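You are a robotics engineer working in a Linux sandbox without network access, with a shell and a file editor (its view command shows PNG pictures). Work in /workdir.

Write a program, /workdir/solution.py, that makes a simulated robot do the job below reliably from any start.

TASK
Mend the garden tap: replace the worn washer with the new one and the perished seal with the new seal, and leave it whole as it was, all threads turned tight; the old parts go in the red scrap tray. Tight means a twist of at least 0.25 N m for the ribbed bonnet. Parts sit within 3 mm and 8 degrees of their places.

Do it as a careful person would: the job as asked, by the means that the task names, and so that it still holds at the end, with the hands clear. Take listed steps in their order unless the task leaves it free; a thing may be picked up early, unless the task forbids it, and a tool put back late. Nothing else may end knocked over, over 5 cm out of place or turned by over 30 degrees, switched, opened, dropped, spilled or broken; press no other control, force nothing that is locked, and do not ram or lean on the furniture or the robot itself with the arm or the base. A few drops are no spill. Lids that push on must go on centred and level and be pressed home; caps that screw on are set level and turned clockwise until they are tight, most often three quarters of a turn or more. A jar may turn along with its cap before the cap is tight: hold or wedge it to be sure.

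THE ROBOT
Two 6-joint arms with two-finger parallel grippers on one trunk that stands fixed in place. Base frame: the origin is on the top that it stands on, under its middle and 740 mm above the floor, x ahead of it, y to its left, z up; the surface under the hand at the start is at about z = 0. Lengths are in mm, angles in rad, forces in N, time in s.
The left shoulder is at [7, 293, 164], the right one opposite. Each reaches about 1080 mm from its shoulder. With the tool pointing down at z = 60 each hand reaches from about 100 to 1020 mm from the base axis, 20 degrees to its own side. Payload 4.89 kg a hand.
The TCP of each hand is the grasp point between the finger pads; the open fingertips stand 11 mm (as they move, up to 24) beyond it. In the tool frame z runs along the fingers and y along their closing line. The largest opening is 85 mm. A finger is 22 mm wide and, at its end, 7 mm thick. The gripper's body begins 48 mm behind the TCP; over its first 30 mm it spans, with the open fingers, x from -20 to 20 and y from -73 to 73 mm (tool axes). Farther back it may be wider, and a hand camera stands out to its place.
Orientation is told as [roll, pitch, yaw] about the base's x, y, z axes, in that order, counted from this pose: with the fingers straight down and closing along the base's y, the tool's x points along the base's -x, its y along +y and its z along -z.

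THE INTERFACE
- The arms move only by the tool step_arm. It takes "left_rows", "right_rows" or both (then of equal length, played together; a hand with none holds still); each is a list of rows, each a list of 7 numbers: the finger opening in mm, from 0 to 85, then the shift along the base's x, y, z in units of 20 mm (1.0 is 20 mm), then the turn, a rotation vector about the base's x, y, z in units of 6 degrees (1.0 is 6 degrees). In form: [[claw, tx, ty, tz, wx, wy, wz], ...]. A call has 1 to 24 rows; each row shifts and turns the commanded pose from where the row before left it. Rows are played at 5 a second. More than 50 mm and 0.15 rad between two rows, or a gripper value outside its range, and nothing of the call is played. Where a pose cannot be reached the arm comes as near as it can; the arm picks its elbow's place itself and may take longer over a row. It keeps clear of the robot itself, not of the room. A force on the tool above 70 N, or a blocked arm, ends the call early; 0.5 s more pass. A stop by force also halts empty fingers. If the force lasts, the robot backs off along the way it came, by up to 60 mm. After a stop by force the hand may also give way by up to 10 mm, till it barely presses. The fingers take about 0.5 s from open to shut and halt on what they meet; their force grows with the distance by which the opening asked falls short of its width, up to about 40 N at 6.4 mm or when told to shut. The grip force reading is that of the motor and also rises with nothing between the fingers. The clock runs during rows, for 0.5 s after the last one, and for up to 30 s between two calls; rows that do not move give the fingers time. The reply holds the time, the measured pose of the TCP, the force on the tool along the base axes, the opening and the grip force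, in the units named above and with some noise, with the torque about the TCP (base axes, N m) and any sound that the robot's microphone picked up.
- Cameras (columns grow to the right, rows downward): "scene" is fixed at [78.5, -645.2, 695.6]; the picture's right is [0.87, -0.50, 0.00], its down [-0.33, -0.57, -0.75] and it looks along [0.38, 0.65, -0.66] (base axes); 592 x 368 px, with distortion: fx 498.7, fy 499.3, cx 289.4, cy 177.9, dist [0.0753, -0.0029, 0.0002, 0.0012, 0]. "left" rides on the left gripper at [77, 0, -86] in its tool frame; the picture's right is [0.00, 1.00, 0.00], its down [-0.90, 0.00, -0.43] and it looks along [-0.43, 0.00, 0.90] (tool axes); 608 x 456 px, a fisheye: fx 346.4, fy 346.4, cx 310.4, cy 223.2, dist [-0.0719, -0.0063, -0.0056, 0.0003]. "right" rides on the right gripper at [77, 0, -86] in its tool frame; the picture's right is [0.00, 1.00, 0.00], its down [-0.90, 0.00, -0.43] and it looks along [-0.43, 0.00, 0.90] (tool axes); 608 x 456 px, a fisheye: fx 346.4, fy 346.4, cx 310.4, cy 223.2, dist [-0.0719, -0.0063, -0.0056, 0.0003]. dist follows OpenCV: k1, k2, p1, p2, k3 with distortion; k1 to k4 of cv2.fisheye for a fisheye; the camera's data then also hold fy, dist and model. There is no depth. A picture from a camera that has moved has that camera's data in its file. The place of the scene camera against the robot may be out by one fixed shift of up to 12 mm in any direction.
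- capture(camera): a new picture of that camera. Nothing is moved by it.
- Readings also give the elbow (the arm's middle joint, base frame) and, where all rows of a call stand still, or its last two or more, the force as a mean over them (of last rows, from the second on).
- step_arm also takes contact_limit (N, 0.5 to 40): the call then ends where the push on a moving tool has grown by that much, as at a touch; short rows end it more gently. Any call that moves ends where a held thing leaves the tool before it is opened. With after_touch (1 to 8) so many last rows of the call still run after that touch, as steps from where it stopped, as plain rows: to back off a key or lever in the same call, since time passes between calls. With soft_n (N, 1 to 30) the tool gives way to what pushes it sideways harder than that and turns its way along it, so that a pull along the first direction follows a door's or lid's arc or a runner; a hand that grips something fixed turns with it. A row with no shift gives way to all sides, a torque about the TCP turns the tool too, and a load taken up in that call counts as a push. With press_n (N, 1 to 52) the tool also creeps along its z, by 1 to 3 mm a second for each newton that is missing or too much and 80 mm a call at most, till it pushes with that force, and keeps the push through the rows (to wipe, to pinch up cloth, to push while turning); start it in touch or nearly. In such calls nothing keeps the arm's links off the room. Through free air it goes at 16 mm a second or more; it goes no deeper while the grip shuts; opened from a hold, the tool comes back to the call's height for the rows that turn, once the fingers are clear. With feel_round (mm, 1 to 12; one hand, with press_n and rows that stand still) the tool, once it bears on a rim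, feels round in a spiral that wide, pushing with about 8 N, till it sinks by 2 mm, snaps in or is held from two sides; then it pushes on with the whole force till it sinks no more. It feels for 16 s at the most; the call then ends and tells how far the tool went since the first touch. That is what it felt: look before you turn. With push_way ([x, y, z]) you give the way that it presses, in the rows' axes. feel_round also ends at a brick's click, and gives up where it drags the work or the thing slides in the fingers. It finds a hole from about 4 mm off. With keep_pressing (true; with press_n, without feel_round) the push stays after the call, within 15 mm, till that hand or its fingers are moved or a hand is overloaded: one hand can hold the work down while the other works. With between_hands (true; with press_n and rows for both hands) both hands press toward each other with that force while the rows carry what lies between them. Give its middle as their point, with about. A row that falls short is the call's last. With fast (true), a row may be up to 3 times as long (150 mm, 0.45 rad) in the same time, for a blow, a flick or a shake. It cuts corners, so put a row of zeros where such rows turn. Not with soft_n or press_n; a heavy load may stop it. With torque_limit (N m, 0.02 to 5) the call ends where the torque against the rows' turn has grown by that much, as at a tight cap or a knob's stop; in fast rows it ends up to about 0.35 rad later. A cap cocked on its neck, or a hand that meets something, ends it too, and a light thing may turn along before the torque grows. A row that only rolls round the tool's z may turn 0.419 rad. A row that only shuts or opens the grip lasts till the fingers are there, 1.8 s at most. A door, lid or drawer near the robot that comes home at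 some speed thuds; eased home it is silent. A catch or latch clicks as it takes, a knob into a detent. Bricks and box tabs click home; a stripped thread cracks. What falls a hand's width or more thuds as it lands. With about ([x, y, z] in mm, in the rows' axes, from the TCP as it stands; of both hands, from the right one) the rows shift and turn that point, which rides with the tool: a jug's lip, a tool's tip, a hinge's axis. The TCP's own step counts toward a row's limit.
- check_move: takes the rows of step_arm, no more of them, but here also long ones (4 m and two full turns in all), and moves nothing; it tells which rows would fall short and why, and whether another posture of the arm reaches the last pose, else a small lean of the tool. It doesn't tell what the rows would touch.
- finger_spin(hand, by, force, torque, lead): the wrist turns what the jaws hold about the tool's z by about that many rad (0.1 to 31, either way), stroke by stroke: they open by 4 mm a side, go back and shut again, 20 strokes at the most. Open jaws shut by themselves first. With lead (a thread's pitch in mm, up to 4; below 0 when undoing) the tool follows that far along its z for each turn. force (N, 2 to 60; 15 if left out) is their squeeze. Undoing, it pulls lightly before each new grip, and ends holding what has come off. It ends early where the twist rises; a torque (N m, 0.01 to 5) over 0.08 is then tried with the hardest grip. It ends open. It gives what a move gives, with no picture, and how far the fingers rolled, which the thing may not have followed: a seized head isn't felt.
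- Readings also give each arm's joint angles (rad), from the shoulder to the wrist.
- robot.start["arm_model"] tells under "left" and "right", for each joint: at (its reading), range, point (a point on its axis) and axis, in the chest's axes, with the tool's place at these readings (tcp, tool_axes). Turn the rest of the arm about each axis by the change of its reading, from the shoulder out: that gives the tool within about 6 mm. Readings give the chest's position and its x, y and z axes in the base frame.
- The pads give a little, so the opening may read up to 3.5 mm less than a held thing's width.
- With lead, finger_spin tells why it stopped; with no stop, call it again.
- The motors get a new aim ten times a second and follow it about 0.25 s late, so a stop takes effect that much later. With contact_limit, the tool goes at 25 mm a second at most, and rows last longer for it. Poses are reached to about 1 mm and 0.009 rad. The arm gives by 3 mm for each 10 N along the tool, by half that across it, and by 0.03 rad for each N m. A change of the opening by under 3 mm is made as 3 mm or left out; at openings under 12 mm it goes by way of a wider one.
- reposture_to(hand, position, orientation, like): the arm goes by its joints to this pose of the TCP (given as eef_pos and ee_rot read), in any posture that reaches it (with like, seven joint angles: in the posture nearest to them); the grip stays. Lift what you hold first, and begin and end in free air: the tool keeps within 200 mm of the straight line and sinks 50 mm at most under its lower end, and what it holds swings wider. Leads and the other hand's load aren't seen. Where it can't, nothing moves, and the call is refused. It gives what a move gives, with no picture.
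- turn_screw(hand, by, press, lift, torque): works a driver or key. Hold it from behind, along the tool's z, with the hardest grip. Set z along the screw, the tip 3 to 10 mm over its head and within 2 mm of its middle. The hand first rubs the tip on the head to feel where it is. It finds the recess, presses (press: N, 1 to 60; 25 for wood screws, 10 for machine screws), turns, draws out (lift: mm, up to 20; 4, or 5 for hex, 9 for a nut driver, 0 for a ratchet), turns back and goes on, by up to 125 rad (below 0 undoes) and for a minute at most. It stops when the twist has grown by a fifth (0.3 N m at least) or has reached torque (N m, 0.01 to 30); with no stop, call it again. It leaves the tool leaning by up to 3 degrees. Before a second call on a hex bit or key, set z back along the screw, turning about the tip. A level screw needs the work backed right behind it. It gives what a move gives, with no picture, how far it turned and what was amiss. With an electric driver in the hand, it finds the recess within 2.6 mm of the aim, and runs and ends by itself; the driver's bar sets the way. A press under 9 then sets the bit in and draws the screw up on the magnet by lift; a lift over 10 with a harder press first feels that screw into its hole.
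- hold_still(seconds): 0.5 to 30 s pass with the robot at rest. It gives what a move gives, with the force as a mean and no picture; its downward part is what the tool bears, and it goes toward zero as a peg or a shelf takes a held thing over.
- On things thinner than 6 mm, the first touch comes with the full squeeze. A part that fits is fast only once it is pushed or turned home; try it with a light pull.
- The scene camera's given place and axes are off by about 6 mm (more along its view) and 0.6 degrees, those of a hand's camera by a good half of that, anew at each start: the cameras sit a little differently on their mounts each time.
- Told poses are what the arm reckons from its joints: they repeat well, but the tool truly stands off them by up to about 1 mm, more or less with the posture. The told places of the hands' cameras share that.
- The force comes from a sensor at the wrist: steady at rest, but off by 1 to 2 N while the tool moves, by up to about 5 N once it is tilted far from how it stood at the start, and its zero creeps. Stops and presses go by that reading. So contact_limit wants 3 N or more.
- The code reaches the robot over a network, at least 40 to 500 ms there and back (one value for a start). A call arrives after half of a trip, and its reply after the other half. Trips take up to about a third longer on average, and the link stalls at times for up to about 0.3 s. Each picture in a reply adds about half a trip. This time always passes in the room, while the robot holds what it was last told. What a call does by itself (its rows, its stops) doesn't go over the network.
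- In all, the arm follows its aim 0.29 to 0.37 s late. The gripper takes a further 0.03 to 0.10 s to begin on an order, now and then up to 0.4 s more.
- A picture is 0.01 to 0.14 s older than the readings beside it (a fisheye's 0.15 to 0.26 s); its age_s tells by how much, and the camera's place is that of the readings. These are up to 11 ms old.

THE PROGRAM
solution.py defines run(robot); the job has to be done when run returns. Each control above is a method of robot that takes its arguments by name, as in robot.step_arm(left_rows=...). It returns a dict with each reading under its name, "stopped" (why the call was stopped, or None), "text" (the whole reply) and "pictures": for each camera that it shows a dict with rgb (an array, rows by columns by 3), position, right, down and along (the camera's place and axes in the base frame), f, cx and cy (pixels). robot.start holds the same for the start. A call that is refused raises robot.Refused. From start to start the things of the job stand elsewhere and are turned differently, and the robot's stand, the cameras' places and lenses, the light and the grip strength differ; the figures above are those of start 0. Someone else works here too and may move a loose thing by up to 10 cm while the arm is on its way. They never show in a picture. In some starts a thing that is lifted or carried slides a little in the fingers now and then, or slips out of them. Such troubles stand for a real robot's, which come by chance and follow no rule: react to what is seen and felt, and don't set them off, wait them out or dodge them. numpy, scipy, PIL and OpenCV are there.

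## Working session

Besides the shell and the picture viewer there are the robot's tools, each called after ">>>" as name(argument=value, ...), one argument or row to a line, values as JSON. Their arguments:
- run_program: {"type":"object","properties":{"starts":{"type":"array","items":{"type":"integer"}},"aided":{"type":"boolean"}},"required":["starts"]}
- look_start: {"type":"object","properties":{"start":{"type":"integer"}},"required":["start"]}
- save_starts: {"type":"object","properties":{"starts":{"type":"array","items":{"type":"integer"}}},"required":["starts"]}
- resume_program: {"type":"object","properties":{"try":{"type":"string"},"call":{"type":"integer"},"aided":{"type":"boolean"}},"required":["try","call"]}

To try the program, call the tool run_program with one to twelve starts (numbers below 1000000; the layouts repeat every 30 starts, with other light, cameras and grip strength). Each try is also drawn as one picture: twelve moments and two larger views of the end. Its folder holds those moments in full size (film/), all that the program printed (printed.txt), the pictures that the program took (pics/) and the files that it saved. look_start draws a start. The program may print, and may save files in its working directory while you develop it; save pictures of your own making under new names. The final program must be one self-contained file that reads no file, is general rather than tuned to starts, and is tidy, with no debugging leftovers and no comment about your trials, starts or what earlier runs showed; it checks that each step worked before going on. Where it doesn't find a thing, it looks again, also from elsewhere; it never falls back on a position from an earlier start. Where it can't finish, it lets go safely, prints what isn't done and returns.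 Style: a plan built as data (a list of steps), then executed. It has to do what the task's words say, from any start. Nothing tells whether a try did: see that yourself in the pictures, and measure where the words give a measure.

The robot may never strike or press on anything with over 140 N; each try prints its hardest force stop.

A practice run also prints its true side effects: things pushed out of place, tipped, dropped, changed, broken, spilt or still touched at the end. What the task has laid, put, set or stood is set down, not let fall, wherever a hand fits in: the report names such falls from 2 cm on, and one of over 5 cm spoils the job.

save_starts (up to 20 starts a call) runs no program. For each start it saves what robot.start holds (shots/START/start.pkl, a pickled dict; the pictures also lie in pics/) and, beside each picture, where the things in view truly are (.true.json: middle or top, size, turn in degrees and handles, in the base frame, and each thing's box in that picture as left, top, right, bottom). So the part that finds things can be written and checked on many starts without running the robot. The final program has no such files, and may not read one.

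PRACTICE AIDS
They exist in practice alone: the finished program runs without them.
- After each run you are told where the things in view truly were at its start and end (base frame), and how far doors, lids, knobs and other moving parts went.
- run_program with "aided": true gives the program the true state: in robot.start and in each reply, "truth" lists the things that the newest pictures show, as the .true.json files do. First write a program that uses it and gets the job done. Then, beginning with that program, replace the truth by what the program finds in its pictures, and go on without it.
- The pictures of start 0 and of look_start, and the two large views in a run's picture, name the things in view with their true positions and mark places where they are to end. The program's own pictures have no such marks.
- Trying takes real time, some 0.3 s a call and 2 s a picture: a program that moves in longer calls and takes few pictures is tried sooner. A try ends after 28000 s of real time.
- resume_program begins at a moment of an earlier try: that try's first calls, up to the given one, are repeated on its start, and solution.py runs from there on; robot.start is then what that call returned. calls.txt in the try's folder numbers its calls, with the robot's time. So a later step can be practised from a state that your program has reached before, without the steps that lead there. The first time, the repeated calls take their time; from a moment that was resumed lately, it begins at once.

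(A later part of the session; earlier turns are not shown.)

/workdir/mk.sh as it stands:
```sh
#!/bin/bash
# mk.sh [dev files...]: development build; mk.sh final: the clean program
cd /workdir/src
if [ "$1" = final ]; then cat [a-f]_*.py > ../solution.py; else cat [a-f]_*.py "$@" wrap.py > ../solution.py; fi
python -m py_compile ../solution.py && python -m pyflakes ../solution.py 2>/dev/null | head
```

```bash
cd /workdir; sed -n 331,640p src/d_bench.py
```

```text
            return fit if plain and 60 < fit.middle[2] < 170 and 12 < apart(fit.middle, self.tap) < 45 else None
        return fit if (plain or partial) and -4 < fit.middle[2] < 45 else None

    def study(self, part, spot):
        """Looks at a spot from several sides; if the part is there, notes how it lies and gives the views."""
        views, shape = self.views_round(spot, part), part.shape
        perches = (0.0, NECK_RIM, NECK_RIM + 23) if isinstance(shape, Lathe) and apart(spot, self.tap) < 48 else (0.0,)
        fit = next(filter(None, (self.recognise(views, part, spot, perch) for perch in perches)), None)
        if fit is None:
            return []
        part.foot, part.axis = fit.foot, fit.axis
        if shape is WHEEL and abs(fit.axis[2]) > 0.9:
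            top = fit.middle + shape.height / 2 * UP
            part.axis = -UP if np.mean([view.shows_bore(top) for view in views]) > 0.4 else UP
            part.foot = fit.middle - shape.height / 2 * part.axis
        part.place = "tray" if self.floor_at(fit.middle) == TRAY_FLOOR else "bench"
        return views

    def search(self, part):
        """Finds a part that may have been dropped or moved: where it last was, then from further off."""
        part.place, tried = "lost", [part.foot]
        views = self.study(part, part.foot)
        near = part.foot + max(0.0, 290 - apart(part.foot, self.base)) * unit(bearing(part.foot - self.base))
        for view in () if views else self.views_from([(near, 0.0)] + VANTAGES + MORE_VANTAGES):
            for spot in sorted(self.strays(view, part), key=lambda spot: apart(spot, tried[0]))[:3]:
                if all(apart(spot, other) > 25 for other in tried):
                    tried.append(spot)
                    views = self.study(part, spot)
                    if views:
                        return views
        if not views:
            self.lose(part, self.tap)
            raise Trouble(f"the {part.name} is not to be seen")
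        return views

    def sight(self, part):
        """Whether the part shows upright about where it should; notes exactly where."""
        fit = Fit([self.look()], part.shape, part.foot, blurs=(5.0, 2.5, 1.2))
        if fit.score > 0.8 and fit.alone > 0.7 and fit.seen > 0.5 and apart(fit.foot, part.foot) < 12:
            part.foot = fit.foot
        else:
            part.place = "lost"
        return part.place != "lost"


# ----------------------------------------------------------------------------------- handling

class Handling(Bench):
    """Picking parts up, however they lie, and setting them down."""

    def grasp(self, part):
        """Shuts the jaws on a part; tells whether it is in them."""
        hand = self.hand
        hand.grip(0.0)
        if abs(hand.width - part.width) > part.shape.give:
            hand.grip(part.opening)
            self.balked.append(hand.aim)
            return False
        self.balked.clear()
        self.held, part.place = part, "hand"
        self.held_foot, self.held_axis = hand.turn.inv().apply([part.foot - hand.point, part.axis])
        if isinstance(part.shape, Lathe):
            self.held_foot[1] = self.held_axis[1] = 0.0
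            self.held_axis /= np.linalg.norm(self.held_axis)
        part.twist -= hand.pose[3]
        return True

    def carrying(self, foot, yaw, axis=UP):
        """The hand's pose that puts the held part there."""
        level = Rotation.from_rotvec(UP * yaw)
        turn = Rotation.align_vectors([axis], [level.apply(self.held_axis)])[0] * level
        return pose_from(foot - turn.apply(self.held_foot), turn, yaw)

    def release(self, place, opening=None):
        """Lets go of the held part and lifts the fingers clear of it."""
        part, (foot, axis) = self.held, self.in_hand()
        tilt = min(part.shape.rests, key=lambda rest: abs(rest - tilt_of(axis)))
        part.foot = at(self.tap, part.seat) if place == "tap" else at(foot, self.floor_at(foot) + part.shape.rise(tilt))
        part.axis, part.place, part.twist = tipped(unit(bearing(axis)), tilt), place, part.twist + self.hand.pose[3]
        self.held = None
        if place == "lost":
            self.lose(part, foot)
        self.hand.grip(opening or part.opening)
        self.hand.lift(max(part.foot[2] + part.shape.height + 32 - self.hand.aim[2], 20.0), step=10.0)

    def grasp_in_tap(self, part, yaw):
        goal = pose(part.foot + part.grip * UP, yaw)
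        self.rise()
        self.hand.opening = part.opening
        self.align(at_height(goal, self.tap_top() + 32))
        return not self.descend(goal, limit=5.0, slow=2.0) and self.grasp(part)

    def draw_out(self):
        """Pulls the held part slowly up, clear of the tap."""
        part = self.held
        self.hand.lift(self.tap_top() + 6 - self.in_hand()[0][2], step=4.0)
        self.check_hold()
        if self.hand.force[2] < -8:
            self.release("tap")
            raise Trouble(f"the {part.name} does not come off")

    def pick_up(self, part, just_seen=False):
        """Grips a part that stands upright; tells whether it is in hand."""
        def astride(yaw):
            return pose(part.foot + (part.grip - 20) * UP + 20 * lean, yaw, lean)

        def penalty(yaw):
            return 5 * abs(wrap(yaw - part.twist - self.heading, np.pi)) + 2 * abs(yaw) + 4000 * sideways(lean, yaw)

        lean, self.hand.opening = self.lean_at(part.foot), part.opening
        goal = self.choose([(penalty(yaw), astride(yaw)) for yaw in self.yaws(part.foot)], part)
        self.go(at_height(goal, part.foot[2] + max(part.shape.height + 62, 105)))
        if not self.sight(part) and not just_seen:
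            return False
        goal = astride(goal[3])
        self.align(at_height(goal, part.foot[2] + part.shape.height + 36))
        part.place = "lost"
        if self.descend(goal, limit=4.0, slow=4.0):
            self.balked.append(goal)
            return False
        return self.grasp(part)

    def aslant(self, part, foot, axis, way, lean, yaw):
        """The pose for gripping a toppled part by its waist, with the hand leaning towards a direction."""
        waist, hand_axis = foot + part.waist * axis, tipped(unit(way), lean)
        lowest = foot[2] - part.shape.rise(tilt_of(axis)) + 11 * np.sin(lean) + 1.0
        tip = at(waist - 10 * np.sin(lean) * unit(way), max(lowest, waist[2] - 5))
        return pose(tip + fingertip(part.width) * hand_axis, yaw, hand_axis)

    def turn_up(self, part):
        """Grips a toppled part aslant, so that leaning back stands it up; or carries it to where that can be done."""
        leans = [(0, LEAN_CAMERA_UP, 0.0), (20, LEAN_CAMERA_DOWN, np.pi), (1500, 0.0, 0.0), (1500, 0.0, np.pi)]
        leans += [(1800, lean, flip) for lean in (-0.35, 0.35) for flip in (0.0, np.pi)]
        ways = [bearing(part.axis)] if tilt_of(part.axis) < 2.7 else np.arange(12) * FLAT
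        self.rise()
        self.hand.opening = part.opening
        options = [(penalty, self.aslant(part, part.foot, part.axis, way, lean, yaw)) for way in ways
                   for penalty, lean, flip in leans for yaw in self.yaws(part.foot, way + flip, 2 * np.pi)]
        goal = self.choose(options, part)
        self.align(at_height(goal, self.cruise()))
        if self.descend(goal):
            self.hand.lift(1.5)
        if self.grasp(part):
            self.hand.lift(20.0, step=5.0)
            self.check_hold()
            self.put_aside()
        part.place = "lost"

    def winkle_out(self, part):
        """Takes a part in a tight corner any way that the fingers fit round it, and lays it on a bare spot."""
        hand, middle, options = self.hand, part.foot + part.axis * part.shape.height / 2, []
        opening, supple = 2 * part.shape.radius + 14, isinstance(part.shape, Ring)
        sides = 2 if 0 < part.shape.height < opening - 8 else 1
        thinnest = 0.0 if supple else 2 * part.shape.outline[:, 0].min() - 1.5
        floor = max(self.floor_at(middle), middle[2] - 7 if middle[2] > 60 else 0.0)
        self.rise()
        hand.opening = opening
        for yaw in self.yaws(middle, bearing(part.axis)):
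            oblique = (tilt_of(part.axis) > 0.3) * abs(np.sin(sides * (yaw - bearing(part.axis))))
            for lean in np.linspace(-LEAN_CAMERA_DOWN, LEAN_CAMERA_DOWN, 5):
                axis, tip = tipped(unit(yaw), lean), at(middle, floor + 1 + 11 * abs(np.sin(lean)))
                penalty = 700 * np.linalg.norm(axis - self.lean_at(middle)) + 3000 / sides * oblique + 3 * abs(yaw)
                options.append((penalty, pose(tip + fingertip(30.0) * axis, yaw, axis)))
        goal = self.choose(options, part)
        back, part.place = 40 * leaning(goal[4:]).apply(UP), "lost"
        self.balked.append(goal)
        self.align(at_height(shifted(goal, back), self.cruise()))
        if self.descend(shifted(goal, back)) or self.descend(goal):
            hand.lift(1.5)
        hand.grip(31.0 if supple else 0.0)
        low = hand.aim
        if hand.width < thinnest or hand.touches(shifted(low, back), step=5.0, limit=10.0) or hand.width < thinnest:
            hand.touches(low, step=5.0)
            hand.grip(opening)
            return
        self.held = load = replace(part, width=hand.width, opening=opening)
        self.held_foot, self.held_axis = -fingertip(hand.width) * UP, UP
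        self.put_aside()
        self.lose(part, load.foot)

    def locate(self, part):
        """Finds a part; if it cannot be gripped as it lies, first moves a part that is in the way, or else itself."""
        views = self.search(part)
        propped = part.foot[2] > 60 or isinstance(part.shape, Ring) and tilt_of(part.axis) > 0.55
        failures = sum(apart(goal, part.foot) < 70 for goal in self.balked)
        stuck = failures > 1 and (part.toppled or not self.on_bobbin(part))
        if part.place == "tray" or not (propped or stuck):
            return views
        beside = [other for other in self.parts.values() if other is not part and apart(other.foot, part.foot) < 55
                  and other.place == "bench" and isinstance(other.shape, Lathe) and not other.toppled]
        if beside and self.pick_up(beside[0]):
            self.put_aside()
        else:
            self.winkle_out(part)
        return self.search(part)

    def fetch(self, part):
        """Takes a part in hand, upright, from wherever it is."""
        for _ in range(8):
            if self.on_tap(part) and self.grasp_in_tap(part, self.across):
                self.draw_out()
                return
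            views = self.locate(part) if part.place in ("tap", "lost") or part.toppled else []
            if part.toppled:
                self.turn_up(part)
            elif self.pick_up(part, just_seen=bool(views)):
                return
        raise Trouble(f"the {part.name} could not be picked up")

    def take_by_wall(self, seal, flats=0.0):
        """Feels for what a seal lies on, with one finger inside it, and shuts on its wall where that stands highest."""
        lean, self.hand.opening = self.lean_at(seal.foot), seal.opening
        ways = flats + FLAT * (np.arange(12) + 0.5)
        options = [(3 * abs(yaw) + 3000 * seal.axis @ unit(way) + 1000 * sideways(lean, yaw),
                    pose(seal.foot + 14 * unit(way) + fingertip(seal.opening) * lean, yaw, lean))
                   for way in ways for yaw in self.yaws(seal.foot, way + np.pi / 2, np.pi)]
        goal = self.choose(options, seal)
        self.align(at_height(goal, self.cruise()) if self.crowding([goal], seal)[0] > 300 else shifted(goal, 20 * UP))
        seal.place = "lost"
        if self.descend(shifted(goal, -12 * UP), slow=20.0):
            self.hand.lift(0.5)
        if self.grasp(seal):
            self.held_foot[1] = np.sign(self.held_foot[1]) * (seal.shape.middle - seal.shape.cord)
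            self.hand.lift(25.0, step=5.0)
            self.check_hold()
        return self.held is seal

    def free_spots(self, count):
        """Bare places near the tap with room for the hand all round, the best first."""
        def lack(have, want):
            return 10 * np.maximum(want - have, 0.0)

        def away(point):
            return np.linalg.norm(GRID - at(point, 0.0), axis=2)

        cost = away(self.tap) + lack(self.free, 52) + lack(self.room, 80)
        cost += lack(away(self.base), 290) + lack(GRID[..., 0], 120)
        taken = [part.foot for part in self.parts.values() if part.place == "bench"]
        for point, distance in [(foot, 85) for foot in taken] + [(self.bobbin, 110), (self.tray, 125), (self.tap, 105)]:
            cost += lack(away(point), distance)
        for _ in range(count):
            spot = GRID[np.unravel_index(np.argmin(cost), cost.shape)].copy()
            cost += lack(away(spot), 80)
            yield spot

    def over(self, spot):
        """Carries the held part over a spot; gives the pose that sets it down there."""
        options = [(5 * abs(yaw), self.carrying(spot, yaw, self.lean_at(spot))) for yaw in self.yaws(spot)]
        goal = self.choose(options, self.held)
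        self.go(at_height(goal, self.cruise()))
        return goal

    def set_down(self, goal, place):
        self.go(shifted(goal, 22 * UP), rest=0)
        if not self.descend(shifted(goal, -9 * UP)):
            raise Trouble(f"the {self.held.name} met nothing to stand on")
        if isinstance(self.held.shape, Ring):
            self.hand.lift(1.5)
        self.release(place)

    def ways_down(self, spot):
        """Options for setting the held part down: upright, or lying so that it can be gripped aslant next."""
        part, flip = self.held, np.pi * (self.held_axis[0] < 0)
        back, next_lean = (LEAN_CAMERA_UP, LEAN_CAMERA_DOWN) if flip else (LEAN_CAMERA_DOWN, LEAN_CAMERA_UP)
        least = tilt_of(self.held_axis) - back
        for tilt in [max(rest, least) for rest in part.shape.rests if least - 0.2 < rest < 2.0]:
            for yaw in self.yaws(spot, every=FLAT):
                foot, axis = at(spot, part.shape.rise(tilt)), tipped(unit(yaw + flip), tilt)
                down = self.carrying(foot, yaw, axis)
                again = [self.aslant(part, foot, axis, yaw + flip, next_lean, yaw)] if tilt > 0.3 else []
                inwards = sum(leaning(goal[4:]).apply(UP) @ -unit(bearing(spot - self.base)) for goal in [down] + again)
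                yield 3000 * tilt + 5 * abs(yaw) + 150 * inwards + apart(spot, self.tap), down, *again

    def put_aside(self):
        """Sets the held part down on a bare spot of the bench."""
        part, spots = self.held, list(self.free_spots(8))
        for _ in range(4):
            options = [(penalty + 15 * rank, *goals) for rank, spot in enumerate(spots)
                       for penalty, *goals in self.ways_down(spot)]
            goal = self.choose(options, part)
            self.go(at_height(goal, self.cruise()))
            view, (foot, axis) = self.look(), self.in_hand()
            spot = spots.pop(np.argmin([apart(spot, foot) for spot in spots]))
            things = np.any([view.mask(colour) for colour in ("warm", "red", "blue", "green")], axis=0)
            things &= ~grow(view.covered(part.shape.pieces(foot, axis, view.origin)), 12)
            if np.mean([view.read(things, spot + radius * ROUND) for radius in range(4, 40, 6)]) < 0.03:
                self.set_down(goal, "bench")
                return
        raise Trouble("no bare spot was found")

    def put_in_tray(self, offset):
        """Carries the held part over the tray, looks where that is now, sets the part down and sees that it stays."""
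        part = self.held
        for _ in range(3):
            goal = self.over(self.tray + offset * unit(self.tray_way))
            views = chain([self.look()], self.views_from([(self.tray, 0.0)] + VANTAGES + MORE_VANTAGES))
            found = next(filter(None, map(tray_in, views)), None)
            if found is None:
                break
            moved = apart(found[0], self.tray)
            self.tray, self.tray_way = found[0], self.tray_way + wrap(found[1] - self.tray_way, np.pi)
            if moved < 5:
                self.set_down(goal, "tray")
                self.go(pose(at(part.foot, 120.0), self.hand.aim[3]))
                if not self.sight(part):
                    self.search(part)
                return
        raise Trouble("the scrap tray is not to be seen")
```

```bash
cd /workdir; cat src/e_repair.py
```

```text
# ------------------------------------------------------------------------------------- repair

class Repair(Handling):
    """The steps of the job. Each looks at how things stand first, so it can be run again."""

    def stow_left_arm(self):
        left = Hand(self.robot, "left")
        left.move(at_height(left.aim, max(left.aim[2], 480.0)))
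        left.move(pose((500, 300, 600), 0.0))
        left.move(pose((530, 290, 780), 0.0, tipped(-AHEAD, 1.4)))
        if left.point[2] < 600:
            raise Trouble("the left arm is still in the way")

    def standing(self, views, shape, z):
        """Where the views agree that a shape stands at height z, clear of the tall things; or None."""
        fits = [fit for view in views for fit in candidates(view, shape, z)]
        return agreed([fit for fit in fits if sample(self.room, fit.foot)[0] > 0], 6)

    def survey(self):
        """Finds the tap, learns how the camera sits by looking at it from all sides, and finds the rest."""
        wheel, washer, seal = (self.parts[name] for name in ("handwheel", "new washer", "new seal"))
        views, foot = [], None
        for view in self.views_from(VANTAGES + MORE_VANTAGES):
            views.append(view)
            if len(views) >= len(VANTAGES):
                foot = agreed([fit for seen in views for fit in candidates(seen, WHEEL, wheel.seat)], 16)
                if foot is not None:
                    break
        if foot is None:
            raise Trouble("the tap is not to be seen")
        for height, yaw in [(300, 0.0), (205, 0.0), (205, -1.57), (205, 1.57), (205, 3.14), (300, 3.14)]:
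            self.go(pose(at(foot, height), yaw))
            views.append(self.look())
        for blurs in [(7.0, 3.0, 1.2), (1.2,)]:
            fits = [Fit([view], WHEEL, foot, blurs=blurs) for view in views]
            fits = [fit for fit in fits if fit.merit > 0.85 and fit.seen > 0.85]
            if len(fits) < 5:
                raise Trouble("the handwheel does not show clearly")
            self.mount, self.tap = calibrate(fits, self.mount)
            foot = at(self.tap, wheel.seat)
            for view in views:
                view.remount(self.mount)
        for part in filter(self.on_tap, self.parts.values()):
            part.foot = at(self.tap, part.seat)
        self.heading = board_heading(views, at(self.tap, BOARD_TOP), BOARD_ENDS, BOARD_HALF_WIDTH)
        self.home = wrap(self.heading - np.pi / 2, np.pi)
        self.across = self.home - np.pi / 2
        self.chart(views)
        more = self.views_from(MORE_VANTAGES)
        while views[-1] is not None:
            trays = list(filter(None, map(tray_in, views)))
            feet = [self.standing(views, washer.shape, 0.0), self.standing(views, seal.shape, BOBBIN_SEAT)]
            if trays and all(foot is not None for foot in feet):
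                (self.tray, self.tray_way), (washer.foot, seal.foot), self.bobbin = trays[-1], feet, feet[1]
                return
            views.append(next(more, None))
        raise Trouble("the tray, the new washer or the new seal is not to be seen")

    # -- stripping the tap

    def take_off(self, name):
        """Pulls a part straight up off the tap and stands it on the bench."""
        part = self.parts[name]
        if self.on_tap(part):
            self.fetch(part)
            self.put_aside()
        elif part.place == "lost":
            self.search(part)

    def stroke(self):
        """The two ends of the longest turn that the wrist can make on the bonnet."""
        bonnet = self.parts["bonnet"]
        middle, point = self.mid_yaw(self.tap), at(self.tap, bonnet.seat + bonnet.grip)
        for low, high in [(-2.65, 2.55), (0.0, 2.55), (-2.65, -1.3), (1.0, 2.55)]:
            ends = [pose(point, middle + angle) for angle in np.linspace(low, high, 12)]
            if self.hand.reaches(*self.route(ends[0]), *ends[1:]):
                return middle + low, middle + high
        raise Trouble("the wrist has no room to turn the bonnet")

    def unscrew_bonnet(self):
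        """Turns the bonnet stroke by stroke, with a light pull, until it comes up freely."""
        bonnet, hand = self.parts["bonnet"], self.hand
        if bonnet.place != "tap":
            self.take_off("bonnet")
            return
        low, high = self.stroke()
        if not self.grasp_in_tap(bonnet, low):
            raise Trouble("the bonnet could not be gripped")
        start = hand.aim[2]
        for turned in np.arange(high - low, 50.0, high - low):
            idle = hand.force[2]
            hand.lift(1.5)
            hand.roll(high - low, LEAD * (high - low), rest=2)
            if turned > 15 and hand.force[2] > idle - 3.5:
                hand.lift(4.0, rest=2)
                if hand.force[2] > idle - 6.0:
                    break
            hand.grip(bonnet.opening - 6, rows=1)
            hand.move(pose(at(self.tap, start + LEAD * min(turned, 30.0)), hand.aim[3]))
            hand.roll(low - hand.aim[3])
            hand.grip(0.0, rows=1)
        self.draw_out()
        self.put_aside()

    def scrap_worn_washer(self):
        washer = self.parts["worn washer"]
        if washer.place == "lost" and not self.on_tap(washer):
            self.search(washer)
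        if washer.place != "tray":
            self.fetch(washer)
            self.put_in_tray(30.0)
        if washer.place != "tray":
            raise Trouble("the worn washer is not in the tray")

    # -- seals: they can only be held by their wall, so one side must first stand proud of the post they are on

    def sides(self):
        """Three yaws for looking at the neck; one that has the red tray behind it comes last."""
        yaws = [self.home, self.across, self.home + np.pi / 2]
        return sorted(yaws, key=lambda yaw: apart(self.tap + 60 * unit(yaw), self.tray) < 75)

    def on_neck(self, seal):
        """Looks whether the seal is round the neck, and notes how; one that is caught beside it is taken down."""
        views = []
        self.rise()
        self.hand.opening = 46.0
        for yaw in sorted(self.sides()[:2], key=lambda yaw: abs(yaw - self.hand.aim[3])):
            self.go(pose(at(self.tap, 165.0), yaw))
            views.append(self.look())
        guesses = [(seal.foot, seal.axis), (at(self.tap, SEAL_SEAT), UP), (at(self.tap, NECK_RIM + 2), UP)]
        guesses += [(at(self.tap, 97.0), tipped(unit(angle), 0.4)) for angle in np.arange(4) * np.pi / 2]
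        fits, neck = [], NECK.pieces(self.tap, UP, None)
        for foot, axis in guesses:
            fits.append(Fit(views, seal.shape, foot, axis, (*LEVEL, UP), LEVEL, neck, blurs=(5.0, 2.5, 1.5)))
            if fits[-1].merit > 0.95:
                break
        fit = max(fits, key=lambda fit: fit.merit)
        seal.foot, seal.axis, seal.place = fit.foot, fit.axis, "tap"
        if fit.merit > 0.85 and 9 <= apart(fit.foot, self.tap) < 40 and 70 < fit.foot[2] < 115:
            self.winkle_out(seal)
        elif fit.merit < 0.7 or apart(fit.foot, self.tap) >= 9:
            self.lose(seal, self.tap)
        return seal.place == "tap"

    def yaw_along(self, axis):
        """The yaw nearest to `across` whose fingers close at right angles to the way an axis leans."""
        yaw = self.across + wrap(bearing(axis) - self.across, np.pi) * (tilt_of(axis) > 0.1)
        return yaw + np.pi * (yaw < self.mid_yaw(self.tap) - 2.7)

    def level_seal(self, seal):
        """Takes a slanting seal from outside, levels it round the neck and lets it down on its seat."""
        def holding(centre, slant, clearance=16.0):
            axis = leaning(lean_of(seal.axis) * (slant - upright)).apply(UP)
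            return pose(centre + clearance * axis, self.yaw_along(seal.axis), axis)

        hand = self.hand
        for upright in (0.0, 0.5, 1.0):
            if hand.reaches(holding(seal.foot, 1.0, 55.0), holding(seal.foot - 3 * UP, 1.0)):
                break
        self.go(holding(seal.foot, 1.0, 55.0))
        self.align(holding(seal.foot, 1.0))
        hand.grip(33.0, rows=3)
        poses = [holding(at(self.tap + (seal.foot - self.tap) * slant ** 2, seal.foot[2] + 3 - 2 * slant), slant)
                 for slant in np.linspace(1, 0, 7)]
        hand.play(poses + poses[-1:])
        hand.touches(at_height(hand.aim, 109.5), limit=5.0)
        hand.grip(44.0)
        hand.lift(40.0, step=15.0)

    def press_seal(self, yaw):
        """Presses a seal on to its seat with the fingertips; gives the TCP's height there."""
        self.hand.opening = 31.0
        self.align(pose(at(self.tap, 130.0), yaw))
        self.descend(at_height(self.hand.aim, 110.0), limit=8.0, slow=20.0)
        return self.hand.point[2]

    def raise_old_seal(self):
        """Lifts the seal from outside with the fingertips and leaves it aslant on the neck's rim."""
        seal, hand, over = self.parts["old seal"], self.hand, pose(at(self.tap, 0.0), self.across)
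        level = np.clip(self.press_seal(self.across) - 114.9, -1.0, 1.0)
        hand.opening = 46.0
        hand.move(at_height(over, 120.0), rest=1)
        self.align(at_height(over, 109.8 + level))
        hand.grip(33.0, rows=3)
        centre, low, hang = at(self.tap, 100.5 + level), unit(self.heading), 19.8
        hand.move(at_height(hand.aim, centre[2] + hang), step=3.0)
        centre = at(hand.aim, centre[2])
        slants = [(OFF_NECK * share ** 2, tipped(low, 0.44 * share)) for share in np.linspace(0, 1, 7)[1:]]
        hand.play([pose(centre + aside * low + hang * axis, self.across, axis) for aside, axis in slants])
        hand.lift(-1.5, rest=1)
        hand.grip(44.0)
        hand.lift(30.0)
        seal.foot, seal.axis, seal.place = at(self.tap + 2.5 * low, seal.loose), tipped(low, 0.5), "lost"

    def pinch_old_seal(self):
        """Leans the hand, feels for the rim with a corner of a fingertip and nips the seal's raised side over it."""
        seal, hand, low, side = self.parts["old seal"], self.hand, unit(self.heading), unit(self.home)
        axis, edge = tipped(side, 0.44), tipped(side, 0.44 + np.pi / 2)
        corner = at(self.tap - NIP * low + 2.2 * side, NECK_RIM)
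        goal = pose(corner - 11 * edge + fingertip(44.0) * axis, self.home, axis)
        self.align(shifted(goal, 14 * UP))
        if not self.descend(shifted(goal, -5 * UP), slow=10.0):
            return
        hand.move(shifted(hand.aim, (fingertip(5.0) - fingertip(44.0)) * axis + 0.4 * UP), rest=1)
        if self.grasp(seal):
            self.held_foot, self.held_axis = hand.turn.inv().apply([at(self.tap + 3 * low, NECK_RIM) - hand.point, UP])
            hand.move(shifted(hand.aim, 6 * UP + low), step=3.0)
            hand.move(shifted(hand.aim, 20 * UP + low), step=7.0)
            self.check_hold()

    def scrap_old_seal(self):
        seal = self.parts["old seal"]
        for _ in range(8):
            if seal.place == "lost" and not (self.on_tap(seal) and self.on_neck(seal)):
                self.locate(seal)
            if seal.place == "tray":
                return
            if seal.place == "bench":
                self.take_by_wall(seal)
            else:
                if seal.foot[2] > SEAL_SEAT + 4.5:
                    self.level_seal(seal)
                self.raise_old_seal()
                self.pinch_old_seal()
            if self.held:
                self.put_in_tray(-24.0)
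        raise Trouble("the old seal is not in the tray")

    def find_new_seal(self):
        """Notes how the new seal lies; gives the direction of the bobbin's plate if it is still on that, or None."""
        seal = self.parts["new seal"]
        views = self.locate(seal)
        if not self.on_bobbin(seal):
            return None
        self.bobbin = at(seal.foot, BOBBIN_SEAT)
        return board_heading(views, at(seal.foot, BOBBIN_PLATE), (-30, 30), 30)

    def raise_new_seal(self):
        """Leaves the new seal aslant on its bobbin; the worn washer stands in it meanwhile, so it cannot fly off."""
        seal, washer, hand = self.parts["new seal"], self.parts["worn washer"], self.hand
        if washer.place != "bench" or apart(washer.foot, self.bobbin) > 6:
            self.fetch(washer)
        flats = self.find_new_seal()
        if flats is None:
            self.recover()
            return
        if self.held:
            self.set_down(self.over(at(self.bobbin, BOBBIN_TOP)), "bench")
        lean, hand.opening = self.lean_at(self.bobbin), 46.0
        goal = self.choose([(5 * abs(yaw) + 4000 * sideways(lean, yaw), pose(self.bobbin + 17 * lean, yaw, lean))
                            for yaw in self.yaws(self.bobbin, flats, FLAT)], seal)
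        hand.opening = seal.opening
        highs = [unit(goal[3] + turn + skew) for turn in (0, np.pi) for skew in (-FLAT / 2, FLAT / 2)]
        walls = [(3 * abs(yaw) - 5000 * lean @ high, pose(self.bobbin + 11 * high + 25 * lean, yaw, lean))
                 for high in highs for yaw in self.yaws(self.bobbin, bearing(high) + np.pi / 2, np.pi)]
        wall = self.choose(walls, seal)
        high, hand.opening = unit(bearing(wall[:3] - 25 * lean - self.bobbin)), 46.0
        self.align(shifted(goal, 45 * UP))
        if self.descend(goal, limit=4.0, slow=2.0):
            raise Trouble("the fingers do not get down beside the new seal")
        hand.grip(33.0, rows=3)
        hand.lift(4.5, step=2.0)
        hand.move(shifted(hand.aim, -4 * high), step=2.0, rest=1)
        hand.grip(44.0)
        hand.lift(45.0, step=15.0)

    def take_new_seal(self):
        seal = self.parts["new seal"]
        for _ in range(6):
            flats = self.find_new_seal()
            if flats is not None and tilt_of(seal.axis) < 0.07:
                self.raise_new_seal()
                self.scrap_worn_washer()
            elif self.take_by_wall(seal, flats or 0.0):
                return
        raise Trouble("the new seal could not be picked up")

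    def hooking(self, yaw, height):
        """The pose that holds a seal over the neck, its far side low, and the direction of that side."""
        far = unit(yaw + np.pi / 2) * np.sign(self.held_foot[1])
        return self.carrying(at(self.tap + 2.5 * far, height), yaw, tipped(far, 0.35)), far

    def gauge_held_seal(self):
        """Notes how the seal sits in the fingers, turning until it shows clearly."""
        best, hand = 0.75, self.hand
        for yaw in self.sides():
            self.go(self.hooking(yaw, 130.0)[0])
            shifts = hand.turn.apply(LEVEL)
            fit = Fit([self.look()], self.held.shape, *self.in_hand(), shifts, LEVEL, blurs=(6.0, 3.0, 1.5))
            if fit.merit > best:
                best = fit.merit
                self.held_foot, self.held_axis = hand.turn.inv().apply([fit.foot - hand.point, fit.axis])
            if best > 0.9:
                break

    def shakes_off(self, twist):
        """Lets go of a seal on the neck, twisting the fingers; if it stays wedged on one, it is held again."""
        seal, hand = self.held, self.hand
        if twist:
            hand.grip(13.0)
            hand.play([shifted(hand.aim, 0 * UP, twist * share) for share in (0.5, 1, 1, 0, -1, -1, 0)])
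        self.release("tap", opening=13.0)
        hand.grip(0.0)
        if hand.width > 2.5:
            self.held, seal.place = seal, "hand"
        return self.held is None

    def hang_new_seal(self):
        """Hooks the seal's far side over the neck and lets go of it, so that it slants away from the arm's base."""
        seal, hand = self.parts["new seal"], self.hand
        if self.on_tap(seal) and self.on_neck(seal):
            return
        self.take_new_seal()
        self.gauge_held_seal()
        inwards = self.hooking(self.home, 112.0)[1] @ (self.tap - self.base) < 0
        goal, far = self.hooking(self.home + np.pi * inwards, 112.0)
        for twist in (0.0, 0.25, 0.35, 0.35):
            self.align(goal)
            self.descend(shifted(goal, -16 * UP), slow=16.0)
            hand.move(shifted(hand.aim, -far), rest=1)
            if self.shakes_off(twist):
                break
        seal.foot, seal.axis = at(self.tap + far, seal.loose), tipped(far, 0.45)
        if self.held or not self.on_neck(seal):
            raise Trouble("the new seal is not on the neck")

    def seat_new_seal(self):
        """Lays the seal flat; the new washer's stem keeps it from flying off meanwhile."""
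        seal, slack = self.parts["new seal"], 1.0
        for _ in range(8):
            if not self.on_neck(seal):
                self.take_off("new washer")
                self.hang_new_seal()
                self.drop_in("new washer")
            elif seal.foot[2] > SEAL_SEAT + 4.5:
                self.level_seal(seal)
            elif seal.foot[2] > SEAL_SEAT + 1.6 * slack or tilt_of(seal.axis) > 0.08 * slack:
                self.press_seal(self.home + wrap(bearing(seal.axis) + np.pi / 2 - self.home, np.pi))
                slack = min(slack + 0.3, 1.6)
            else:
                self.drop_in("new washer")
                return
        raise Trouble("the new seal does not lie flat on its seat")

    # -- closing the tap

    def offer(self, yaw, rest, slack):
        """Lowers the held part into the tap until it rests with its foot at about this height."""
        entry = max(self.tap_top() + 6, rest + 20)
        for shift in [np.zeros(3)] + [1.3 * unit(angle) for angle in yaw + np.array([0, 2, 1, 3]) * np.pi / 2]:
            self.align(self.carrying(at(self.tap + shift, entry), yaw))
            met = self.descend(self.carrying(at(self.tap + shift, rest - 7), yaw), limit=4.0)
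            height = self.in_hand()[0][2]
            if met and height < rest + slack:
                return
            entry = height + 5
        trouble = Trouble(f"the {self.held.name} does not go into its place")
        if height < self.tap_top() - 8:
            self.release("lost")
        raise trouble

    def as_it_was(self):
        """The yaw that turns the held part as it sat in the tap."""
        middle = self.mid_yaw(self.tap)
        return np.clip(middle + wrap(-self.held.twist - middle), middle - 2.9, middle + 2.9)

    def drop_in(self, name):
        part = self.parts[name]
        if part.place != "tap":
            self.fetch(part)
            self.offer(self.home if name == "new washer" else self.as_it_was(), part.seat, 2.5)
            self.release("tap")

    def screw_on_bonnet(self):
        """Runs the bonnet down its thread stroke by stroke, then tightens it in small steps."""
        bonnet, hand = self.parts["bonnet"], self.hand
        low, high = self.stroke()
        seated = bonnet.seat + bonnet.grip
        if bonnet.place != "tap":
            self.fetch(bonnet)
            self.offer(high, bonnet.loose, 3.0)
            hand.lift(-1.0)
        elif not self.grasp_in_tap(bonnet, high):
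            raise Trouble("the bonnet could not be gripped")
        for _ in range(int(45 / (high - low)) + 1):
            swing = 0.39 if hand.aim[2] > seated + 1.8 else 0.22
            if not hand.roll(low - hand.aim[3], LEAD * (low - hand.aim[3]), swing, rest=1, torque_limit=0.12):
                break
            hand.grip(bonnet.opening - 6, rows=1)
            hand.roll(high - low)
            hand.grip(0.0, rows=1)
        height = hand.point[2]
        hand.grip(bonnet.opening - 6, rows=1)
        hand.move(pose(at(self.tap, seated), hand.aim[3]))
        hand.roll(max(low + 1.5 - hand.aim[3], 0.01))
        hand.grip(0.0)
        twists = []
        while len(twists) < 25 and sum(twist > TIGHT for twist in twists) < 2:
            hand.roll(-0.05)
            twists.append(hand.torque[2])
        self.release("tap")
        if max(twists) < TIGHT or height > seated + 2.5:
            raise Trouble("the bonnet is not down and tight")

    def push_home(self, force, lowest):
        """Pushes down in small steps, up to a force or a height; tells whether something snapped in."""
        hand = self.hand
        while "snap" not in hand.text and hand.force[2] < force and hand.aim[2] > lowest:
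            hand.lift(-2.5, rest=1)
        snapped = "snap" in hand.text
        hand.move(at_height(hand.aim, hand.point[2]))
        return snapped

    def press_on_handwheel(self):
        """Pushes the handwheel on as it is held, and harder with the fingertips if that is not enough."""
        wheel = self.parts["handwheel"]
        if wheel.place != "tap":
            self.fetch(wheel)
            self.offer(self.as_it_was(), wheel.loose, 13.0)
            snapped = self.push_home(28.0, wheel.seat + wheel.grip - 14)
            self.release("tap")
            if snapped:
                return
        self.hand.opening = 10.0
        top = pose(at(self.tap, wheel.seat + WHEEL.height + fingertip(10.0)), self.across)
        self.align(shifted(top, 18 * UP))
        self.descend(shifted(top, -4 * UP), limit=5.0)
        if not self.push_home(52.0, top[2] - 24):
            raise Trouble("the handwheel did not snap on")

    def stand_clear(self):
        self.rise()
        self.hand.opening = 85.0
        self.go(pose(at(self.tap, 260.0), self.home))

    def recover(self):
        """After a step went wrong: lifts the hand clear and stands anything held on the bench."""
        self.rise()
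        if self.held:
            self.put_aside()

    def let_go(self):
        """The last resort: lowers anything still held until it touches, and opens the jaws there."""
        if self.held:
            self.descend(shifted(self.hand.aim, -(self.in_hand()[0][2] + 9) * UP))
            self.release("lost")
        self.rise()


# --------------------------------------------------------------------------------------- plan

TRIES = 6
PLAN = [
    ("move the left arm out of the way", Repair.stow_left_arm),
    ("find the tap, the tray and the new parts", Repair.survey),
    ("pull off the handwheel", Repair.take_off, "handwheel"),
    ("unscrew the bonnet", Repair.unscrew_bonnet),
    ("lift out the spindle", Repair.take_off, "spindle"),
    ("take out the worn washer and ease the new seal up on its bobbin", Repair.raise_new_seal),
    ("put the worn washer in the scrap tray", Repair.scrap_worn_washer),
    ("put the perished seal in the scrap tray", Repair.scrap_old_seal),
    ("hang the new seal on the neck", Repair.hang_new_seal),
    ("put in the new washer", Repair.drop_in, "new washer"),
    ("lay the new seal on its seat", Repair.seat_new_seal),
    ("put the spindle back", Repair.drop_in, "spindle"),
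    ("screw the bonnet on tight", Repair.screw_on_bonnet),
    ("press the handwheel on", Repair.press_on_handwheel),
    ("take the hand clear", Repair.stand_clear),
]


def attempt(action, *arguments):
    """Runs an action; gives what went wrong, or None."""
    try:
        action(*arguments)
    except Exception as trouble:
        return str(trouble) or type(trouble).__name__
    return None


def run(robot):
    repair = Repair(robot)
    for index, (title, action, *arguments) in enumerate(PLAN):
        for _ in range(TRIES):
            trouble = attempt(action, repair, *arguments)
            if trouble is None:
                break
            print(f"{title}: {trouble}")
            if attempt(repair.recover):
                attempt(repair.let_go)
        else:
            print("Not done:", "; ".join(step[0] for step in PLAN[index:]))
            return
    print("The tap is mended.")
```

```bash
cd /workdir; cat src/x2.py src/wrap.py src/x3.py; for d in runs/071_*; do echo $d $(ls $d | wc -l); done; ls runs/071_start390 | head -20
```

```text
import os, random
_run0 = run
class Dropper:
    def __init__(s, r):
        s.r = r; s.start = r.start; s.Refused = r.Refused; s.job = None; s.left = None; s.part = None; s.count = 0
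        s.rnd = random.Random(int(os.getcwd().split('start')[-1]))
        names = list(tap_parts()); s.rnd.shuffle(names); s.todo = {n: s.rnd.choice([1, 1, 2] if 'seal' not in n and n != 'new washer' else [1]) for n in [n for n in names if n != "handwheel"][:3]}
    def __getattr__(s, name):
        if name != 'step_arm': return getattr(s.r, name)
        def call(**k):
            job = s.job; rows = k.get('right_rows')
            if not job or not rows: return s.r.step_arm(**k)
            if job.held is not s.part:
                s.part = job.held; s.left = None
                if s.part and s.part.name in s.todo:
                    s.todo[s.part.name] -= 1
                    if s.todo[s.part.name] == 0: s.left = s.rnd.randint(2, 14); s.z0 = job.hand.aim[2]; s.up = False
            if s.left is not None and 'contact_limit' not in k:
                z = job.hand.aim[2]
                for i, r in enumerate(rows):
                    z += 20 * r[3]; s.up = s.up or z > s.z0 + 17
                    s.left -= s.up
                    if s.left <= 0:
                        cut = [list(q) for q in rows[:i + 3]] + [[0] * 7] * 2
                        cut = cut[:i] + [[s.part.opening] + q[1:] for q in cut[i:]]
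                        d = dict(s.r.step_arm(right_rows=cut[-24:] if len(cut) <= 24 else cut[:24])); s.left = None
                        P('DROP', s.part.name, d['right_eef_pos'])
                        d['stopped'] = 'left'; d['text'] += ' the held thing left the tool'
                        return d
            return s.r.step_arm(**k)
        return call
_init0 = Bench.__init__
def _init1(self, robot): _init0(self, robot); robot.job = self
Bench.__init__ = _init1
def dev_run(robot): _run0(Dropper(robot))


# ---------------------------------------------------------------- development wrapper
import pickle, traceback, builtins, functools
np.set_printoptions(suppress=True, precision=2, linewidth=220)
_LOG = open('log.txt', 'a', buffering=1)
def P(*a): builtins.print(*a, file=_LOG)
class Proxy:
    def __init__(s, r):
        s.r = r; s.start = r.start; s.Refused = r.Refused; s.n = 0; s.calls = 0; s.truth = None; s.last = r.start
    def __getattr__(s, name):
        def call(**k):
            s.calls += 1
            d = getattr(s.r, name)(**k)
            if name == 'check_move':
                P(f'  #{s.calls} check', d['text'][:150].replace('\n', ' ')); return d
            if name == 'capture':
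                s.n += 1; p = d['pictures'][k['camera']]; p['id'] = s.n
                rec = {'pic': p, 'mount': None, 'truth': d.get('truth'), 'pos': s.last['right_eef_pos'], 'rot': s.last['right_ee_rot'], 'width': s.last['right_width']}
                pickle.dump(rec, open(f'p{s.n:03d}.pkl', 'wb')); s.truth = d.get('truth')
                T = [(t['name'].split()[-1][:7] if 'seal' not in t['name'] and 'washer' not in t['name'] else t['name'][:3] + t['name'].split()[-1][:4], [int(v) for v in t['centre']], t['tilt']) for t in (d.get('truth') or []) if 'centre' in t and not any(w in t['name'] for w in ('leaflet', 'oil', 'dish'))]
                P(f'  #{s.calls} PIC {s.n}', ' '.join(f'{a}{b}{"/" + str(c) if c else ""}'.replace(' ', '') for a, b, c in T)); return d
            s.last = d
            side = 'left' if 'left_rows' in k else 'right'
            ex = [l[:110] for l in d['text'].split('\n') if l and not l.startswith(('left_', 'right_', 'time', 'chest', 'head')) and 'allow a turn' not in l and 'so far' not in l]
            o = {a: b for a, b in k.items() if not a.endswith('_rows')}
            P(f'  #{s.calls} {name[:4]}{len(k.get(side + "_rows", []))} t{d["time"]:.0f}', d[side + '_eef_pos'], d[side + '_ee_rot'], 'F', d[side + '_wrist_force'], 'Tz', d[side + '_torque'][2], 'w', d[side + '_width'], o or '', ex or '')
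            return d
        return call
def _short(v):
    if isinstance(v, (str, int, bool, type(None))): return v
    if isinstance(v, (float, np.floating)): return round(float(v), 2)
    if isinstance(v, np.ndarray): return np.round(v, 2).tolist() if v.size < 10 else 'arr'
    if isinstance(v, (tuple, list)): return [_short(x) for x in v[:8]]
    if hasattr(v, 'name'): return v.name
    if hasattr(v, 'score'): return ('FIT', _short(v.foot), _short(v.axis), _short(np.degrees(v.tilt)), _short(v.score), _short(v.alone), _short(v.seen))
    return type(v).__name__
_STEPS = [s[1].__name__ for s in globals().get('PLAN', [])]
def _save(job, name):
    st = {k: v for k, v in vars(job).items() if k not in ('robot', 'hand')}
    st['parts'] = {n: {k: v for k, v in vars(p).items() if k != 'shape'} for n, p in job.parts.items()}
    st['held'] = job.held.name if job.held else None
    st['aim'] = job.hand.aim; st['opening'] = job.hand.opening
    for k in ('free', 'room'): st[k] = None if st[k] is None else np.float16(st[k])
    pickle.dump(st, open(f'state{job.robot.calls:03d}.pkl', 'wb')); P('STATE after', name, 'call', job.robot.calls)
def _restore(job, path):
    st = pickle.load(open(path, 'rb'))
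    for n, d in st.pop('parts').items():
        vars(job.parts[n]).update({k: d[k] for k in ('foot', 'axis', 'twist', 'place')})
        if d['place'] == 'tap' and n != 'new seal': job.parts[n].foot = at(st['tap'], job.parts[n].seat)
    job.hand.aim = st.pop('aim'); job.hand.opening = st.pop('opening'); h = st.pop('held'); job.held = job.parts[h] if h else None
    for k in ('free', 'room'): st[k] = np.float64(st[k])
    if st['room'].min() >= 0: st['room'] = st['room'] - CELL * ndimage.distance_transform_edt(st['room'] == 0)
    st.setdefault('balked', []); vars(job).update(st)
def _trace(cls, names):
    for n in names:
        f = getattr(cls, n)
        def g(self, *a, _f=f, _n=n, **k):
            P('>', _n, _short(a) if _n != 'choose' else '', {x: _short(y) for x, y in k.items()} or '')
            try: r = _f(self, *a, **k)
            except Exception as e:
                P('<!', _n, repr(e), '' if isinstance(e, Trouble) else traceback.format_exc()); raise
            if r is not None: P('<', _n, _short(r))
            if _n == 'survey': P('SURVEY', self.mount[:3], np.degrees(self.mount[3:]), self.tap, self.heading, self.tray, self.bobbin, self.parts['new washer'].foot)
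            if _n in ('sight', 'study', 'on_neck'): P('   AT', a[0].name, a[0].place, a[0].foot + a[0].axis * a[0].shape.height / 2, 'tilt', round(np.degrees(tilt_of(a[0].axis))), 'way', round(np.degrees(bearing(a[0].axis))), getattr(Fit, 'last', ''))
            if _n == 'gauge_held_seal': P('   HELD', self.in_hand(), Fit.last)
            if _n in _STEPS: _save(self, _n)
            return r
        setattr(cls, n, g)
if 'Bench' in globals():
    for c in (Bench, Handling, Repair):
        if c: _trace(c, [n for n, f in vars(c).items() if callable(f) and not n.startswith('_') and n not in globals().get('QUIET', ('look','rise','mid_yaw','lean_at','obstacles','yaws','tap_top','cruise','route','go','align','descend','on_bench','floor_at','in_hand','carrying','check_hold','astride','views_from','as_it_was','chart','on_tap','backdrops','clutter','crowding','on_bench','strays','aslant','views_round','yaw_along','free_spots','gaps','ways_down','balks','hooking','lose','on_bobbin','standing','sides'))])
    PLAN = [(t, getattr(Repair, a.__name__), *r) for t, a, *r in PLAN]
_fi = Fit.__init__
def _fi2(self, *a, **k):
    _fi(self, *a, **k); Fit.last = f'[sc {self.score:.2f} al {self.alone:.2f} seen {self.seen:.2f} ov {self.overlap:.2f}]'
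Fit.__init__ = _fi2
_run = globals().get('dev_run') or run
def run(robot):
    try: _run(Proxy(robot))
    except Exception:
        P(traceback.format_exc()); builtins.print(traceback.format_exc()[-600:])

def dev_run(robot):
    s = int(os.getcwd().split('start')[-1]); run_, call, name, first, last = CASES[s]
    job = Repair.__new__(Repair); job.robot = robot; job.hand = Hand(robot, 'right'); job.parts = tap_parts()
    aim = job.hand.aim.copy()
    _restore(job, f'/workdir/runs/{run_}_start{s}/state{call:03d}.pkl')
    job.hand.aim = aim; job.held = None; job.balked = []
    job.base = at(robot.start["arm_model"]["right"]["point"][0], 0.0) if "arm_model" in robot.start else job.base
    if name: job.lose(job.parts[name], job.hand.point)
    for title, action, *arguments in PLAN[first:last]:
        for _ in range(TRIES):
            trouble = attempt(action, job, *arguments)
            if trouble is None: break
            print(title, trouble)
            if attempt(job.recover): attempt(job.let_go)
import os
CASES = {290: ('063', 40, 'bonnet', 3, 4), 294: ('063', 41, 'bonnet', 3, 4)}
runs/071_start390 0
runs/071_start393 0
runs/071_start396 0
runs/071_start398 0
runs/071_start399 0
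runs/071_start401 0
runs/071_start404 0
runs/071_start407 0
runs/071_start410 0
runs/071_start414 0
runs/071_start418 0
runs/071_start419 0
```

```bash
cd /workdir; for d in runs/069_start342 runs/070_start348 runs/066_start300; do echo $d $(ls $d | wc -l); done; diff -r src src_v4 && echo "src==v4"; ./mk.sh x2.py; ls -la solution.py
```

```text
runs/069_start342 68
runs/070_start348 4
runs/066_start300 64
src==v4
-rw-r--r-- 1 agent agent 93750 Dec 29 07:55 solution.py
```

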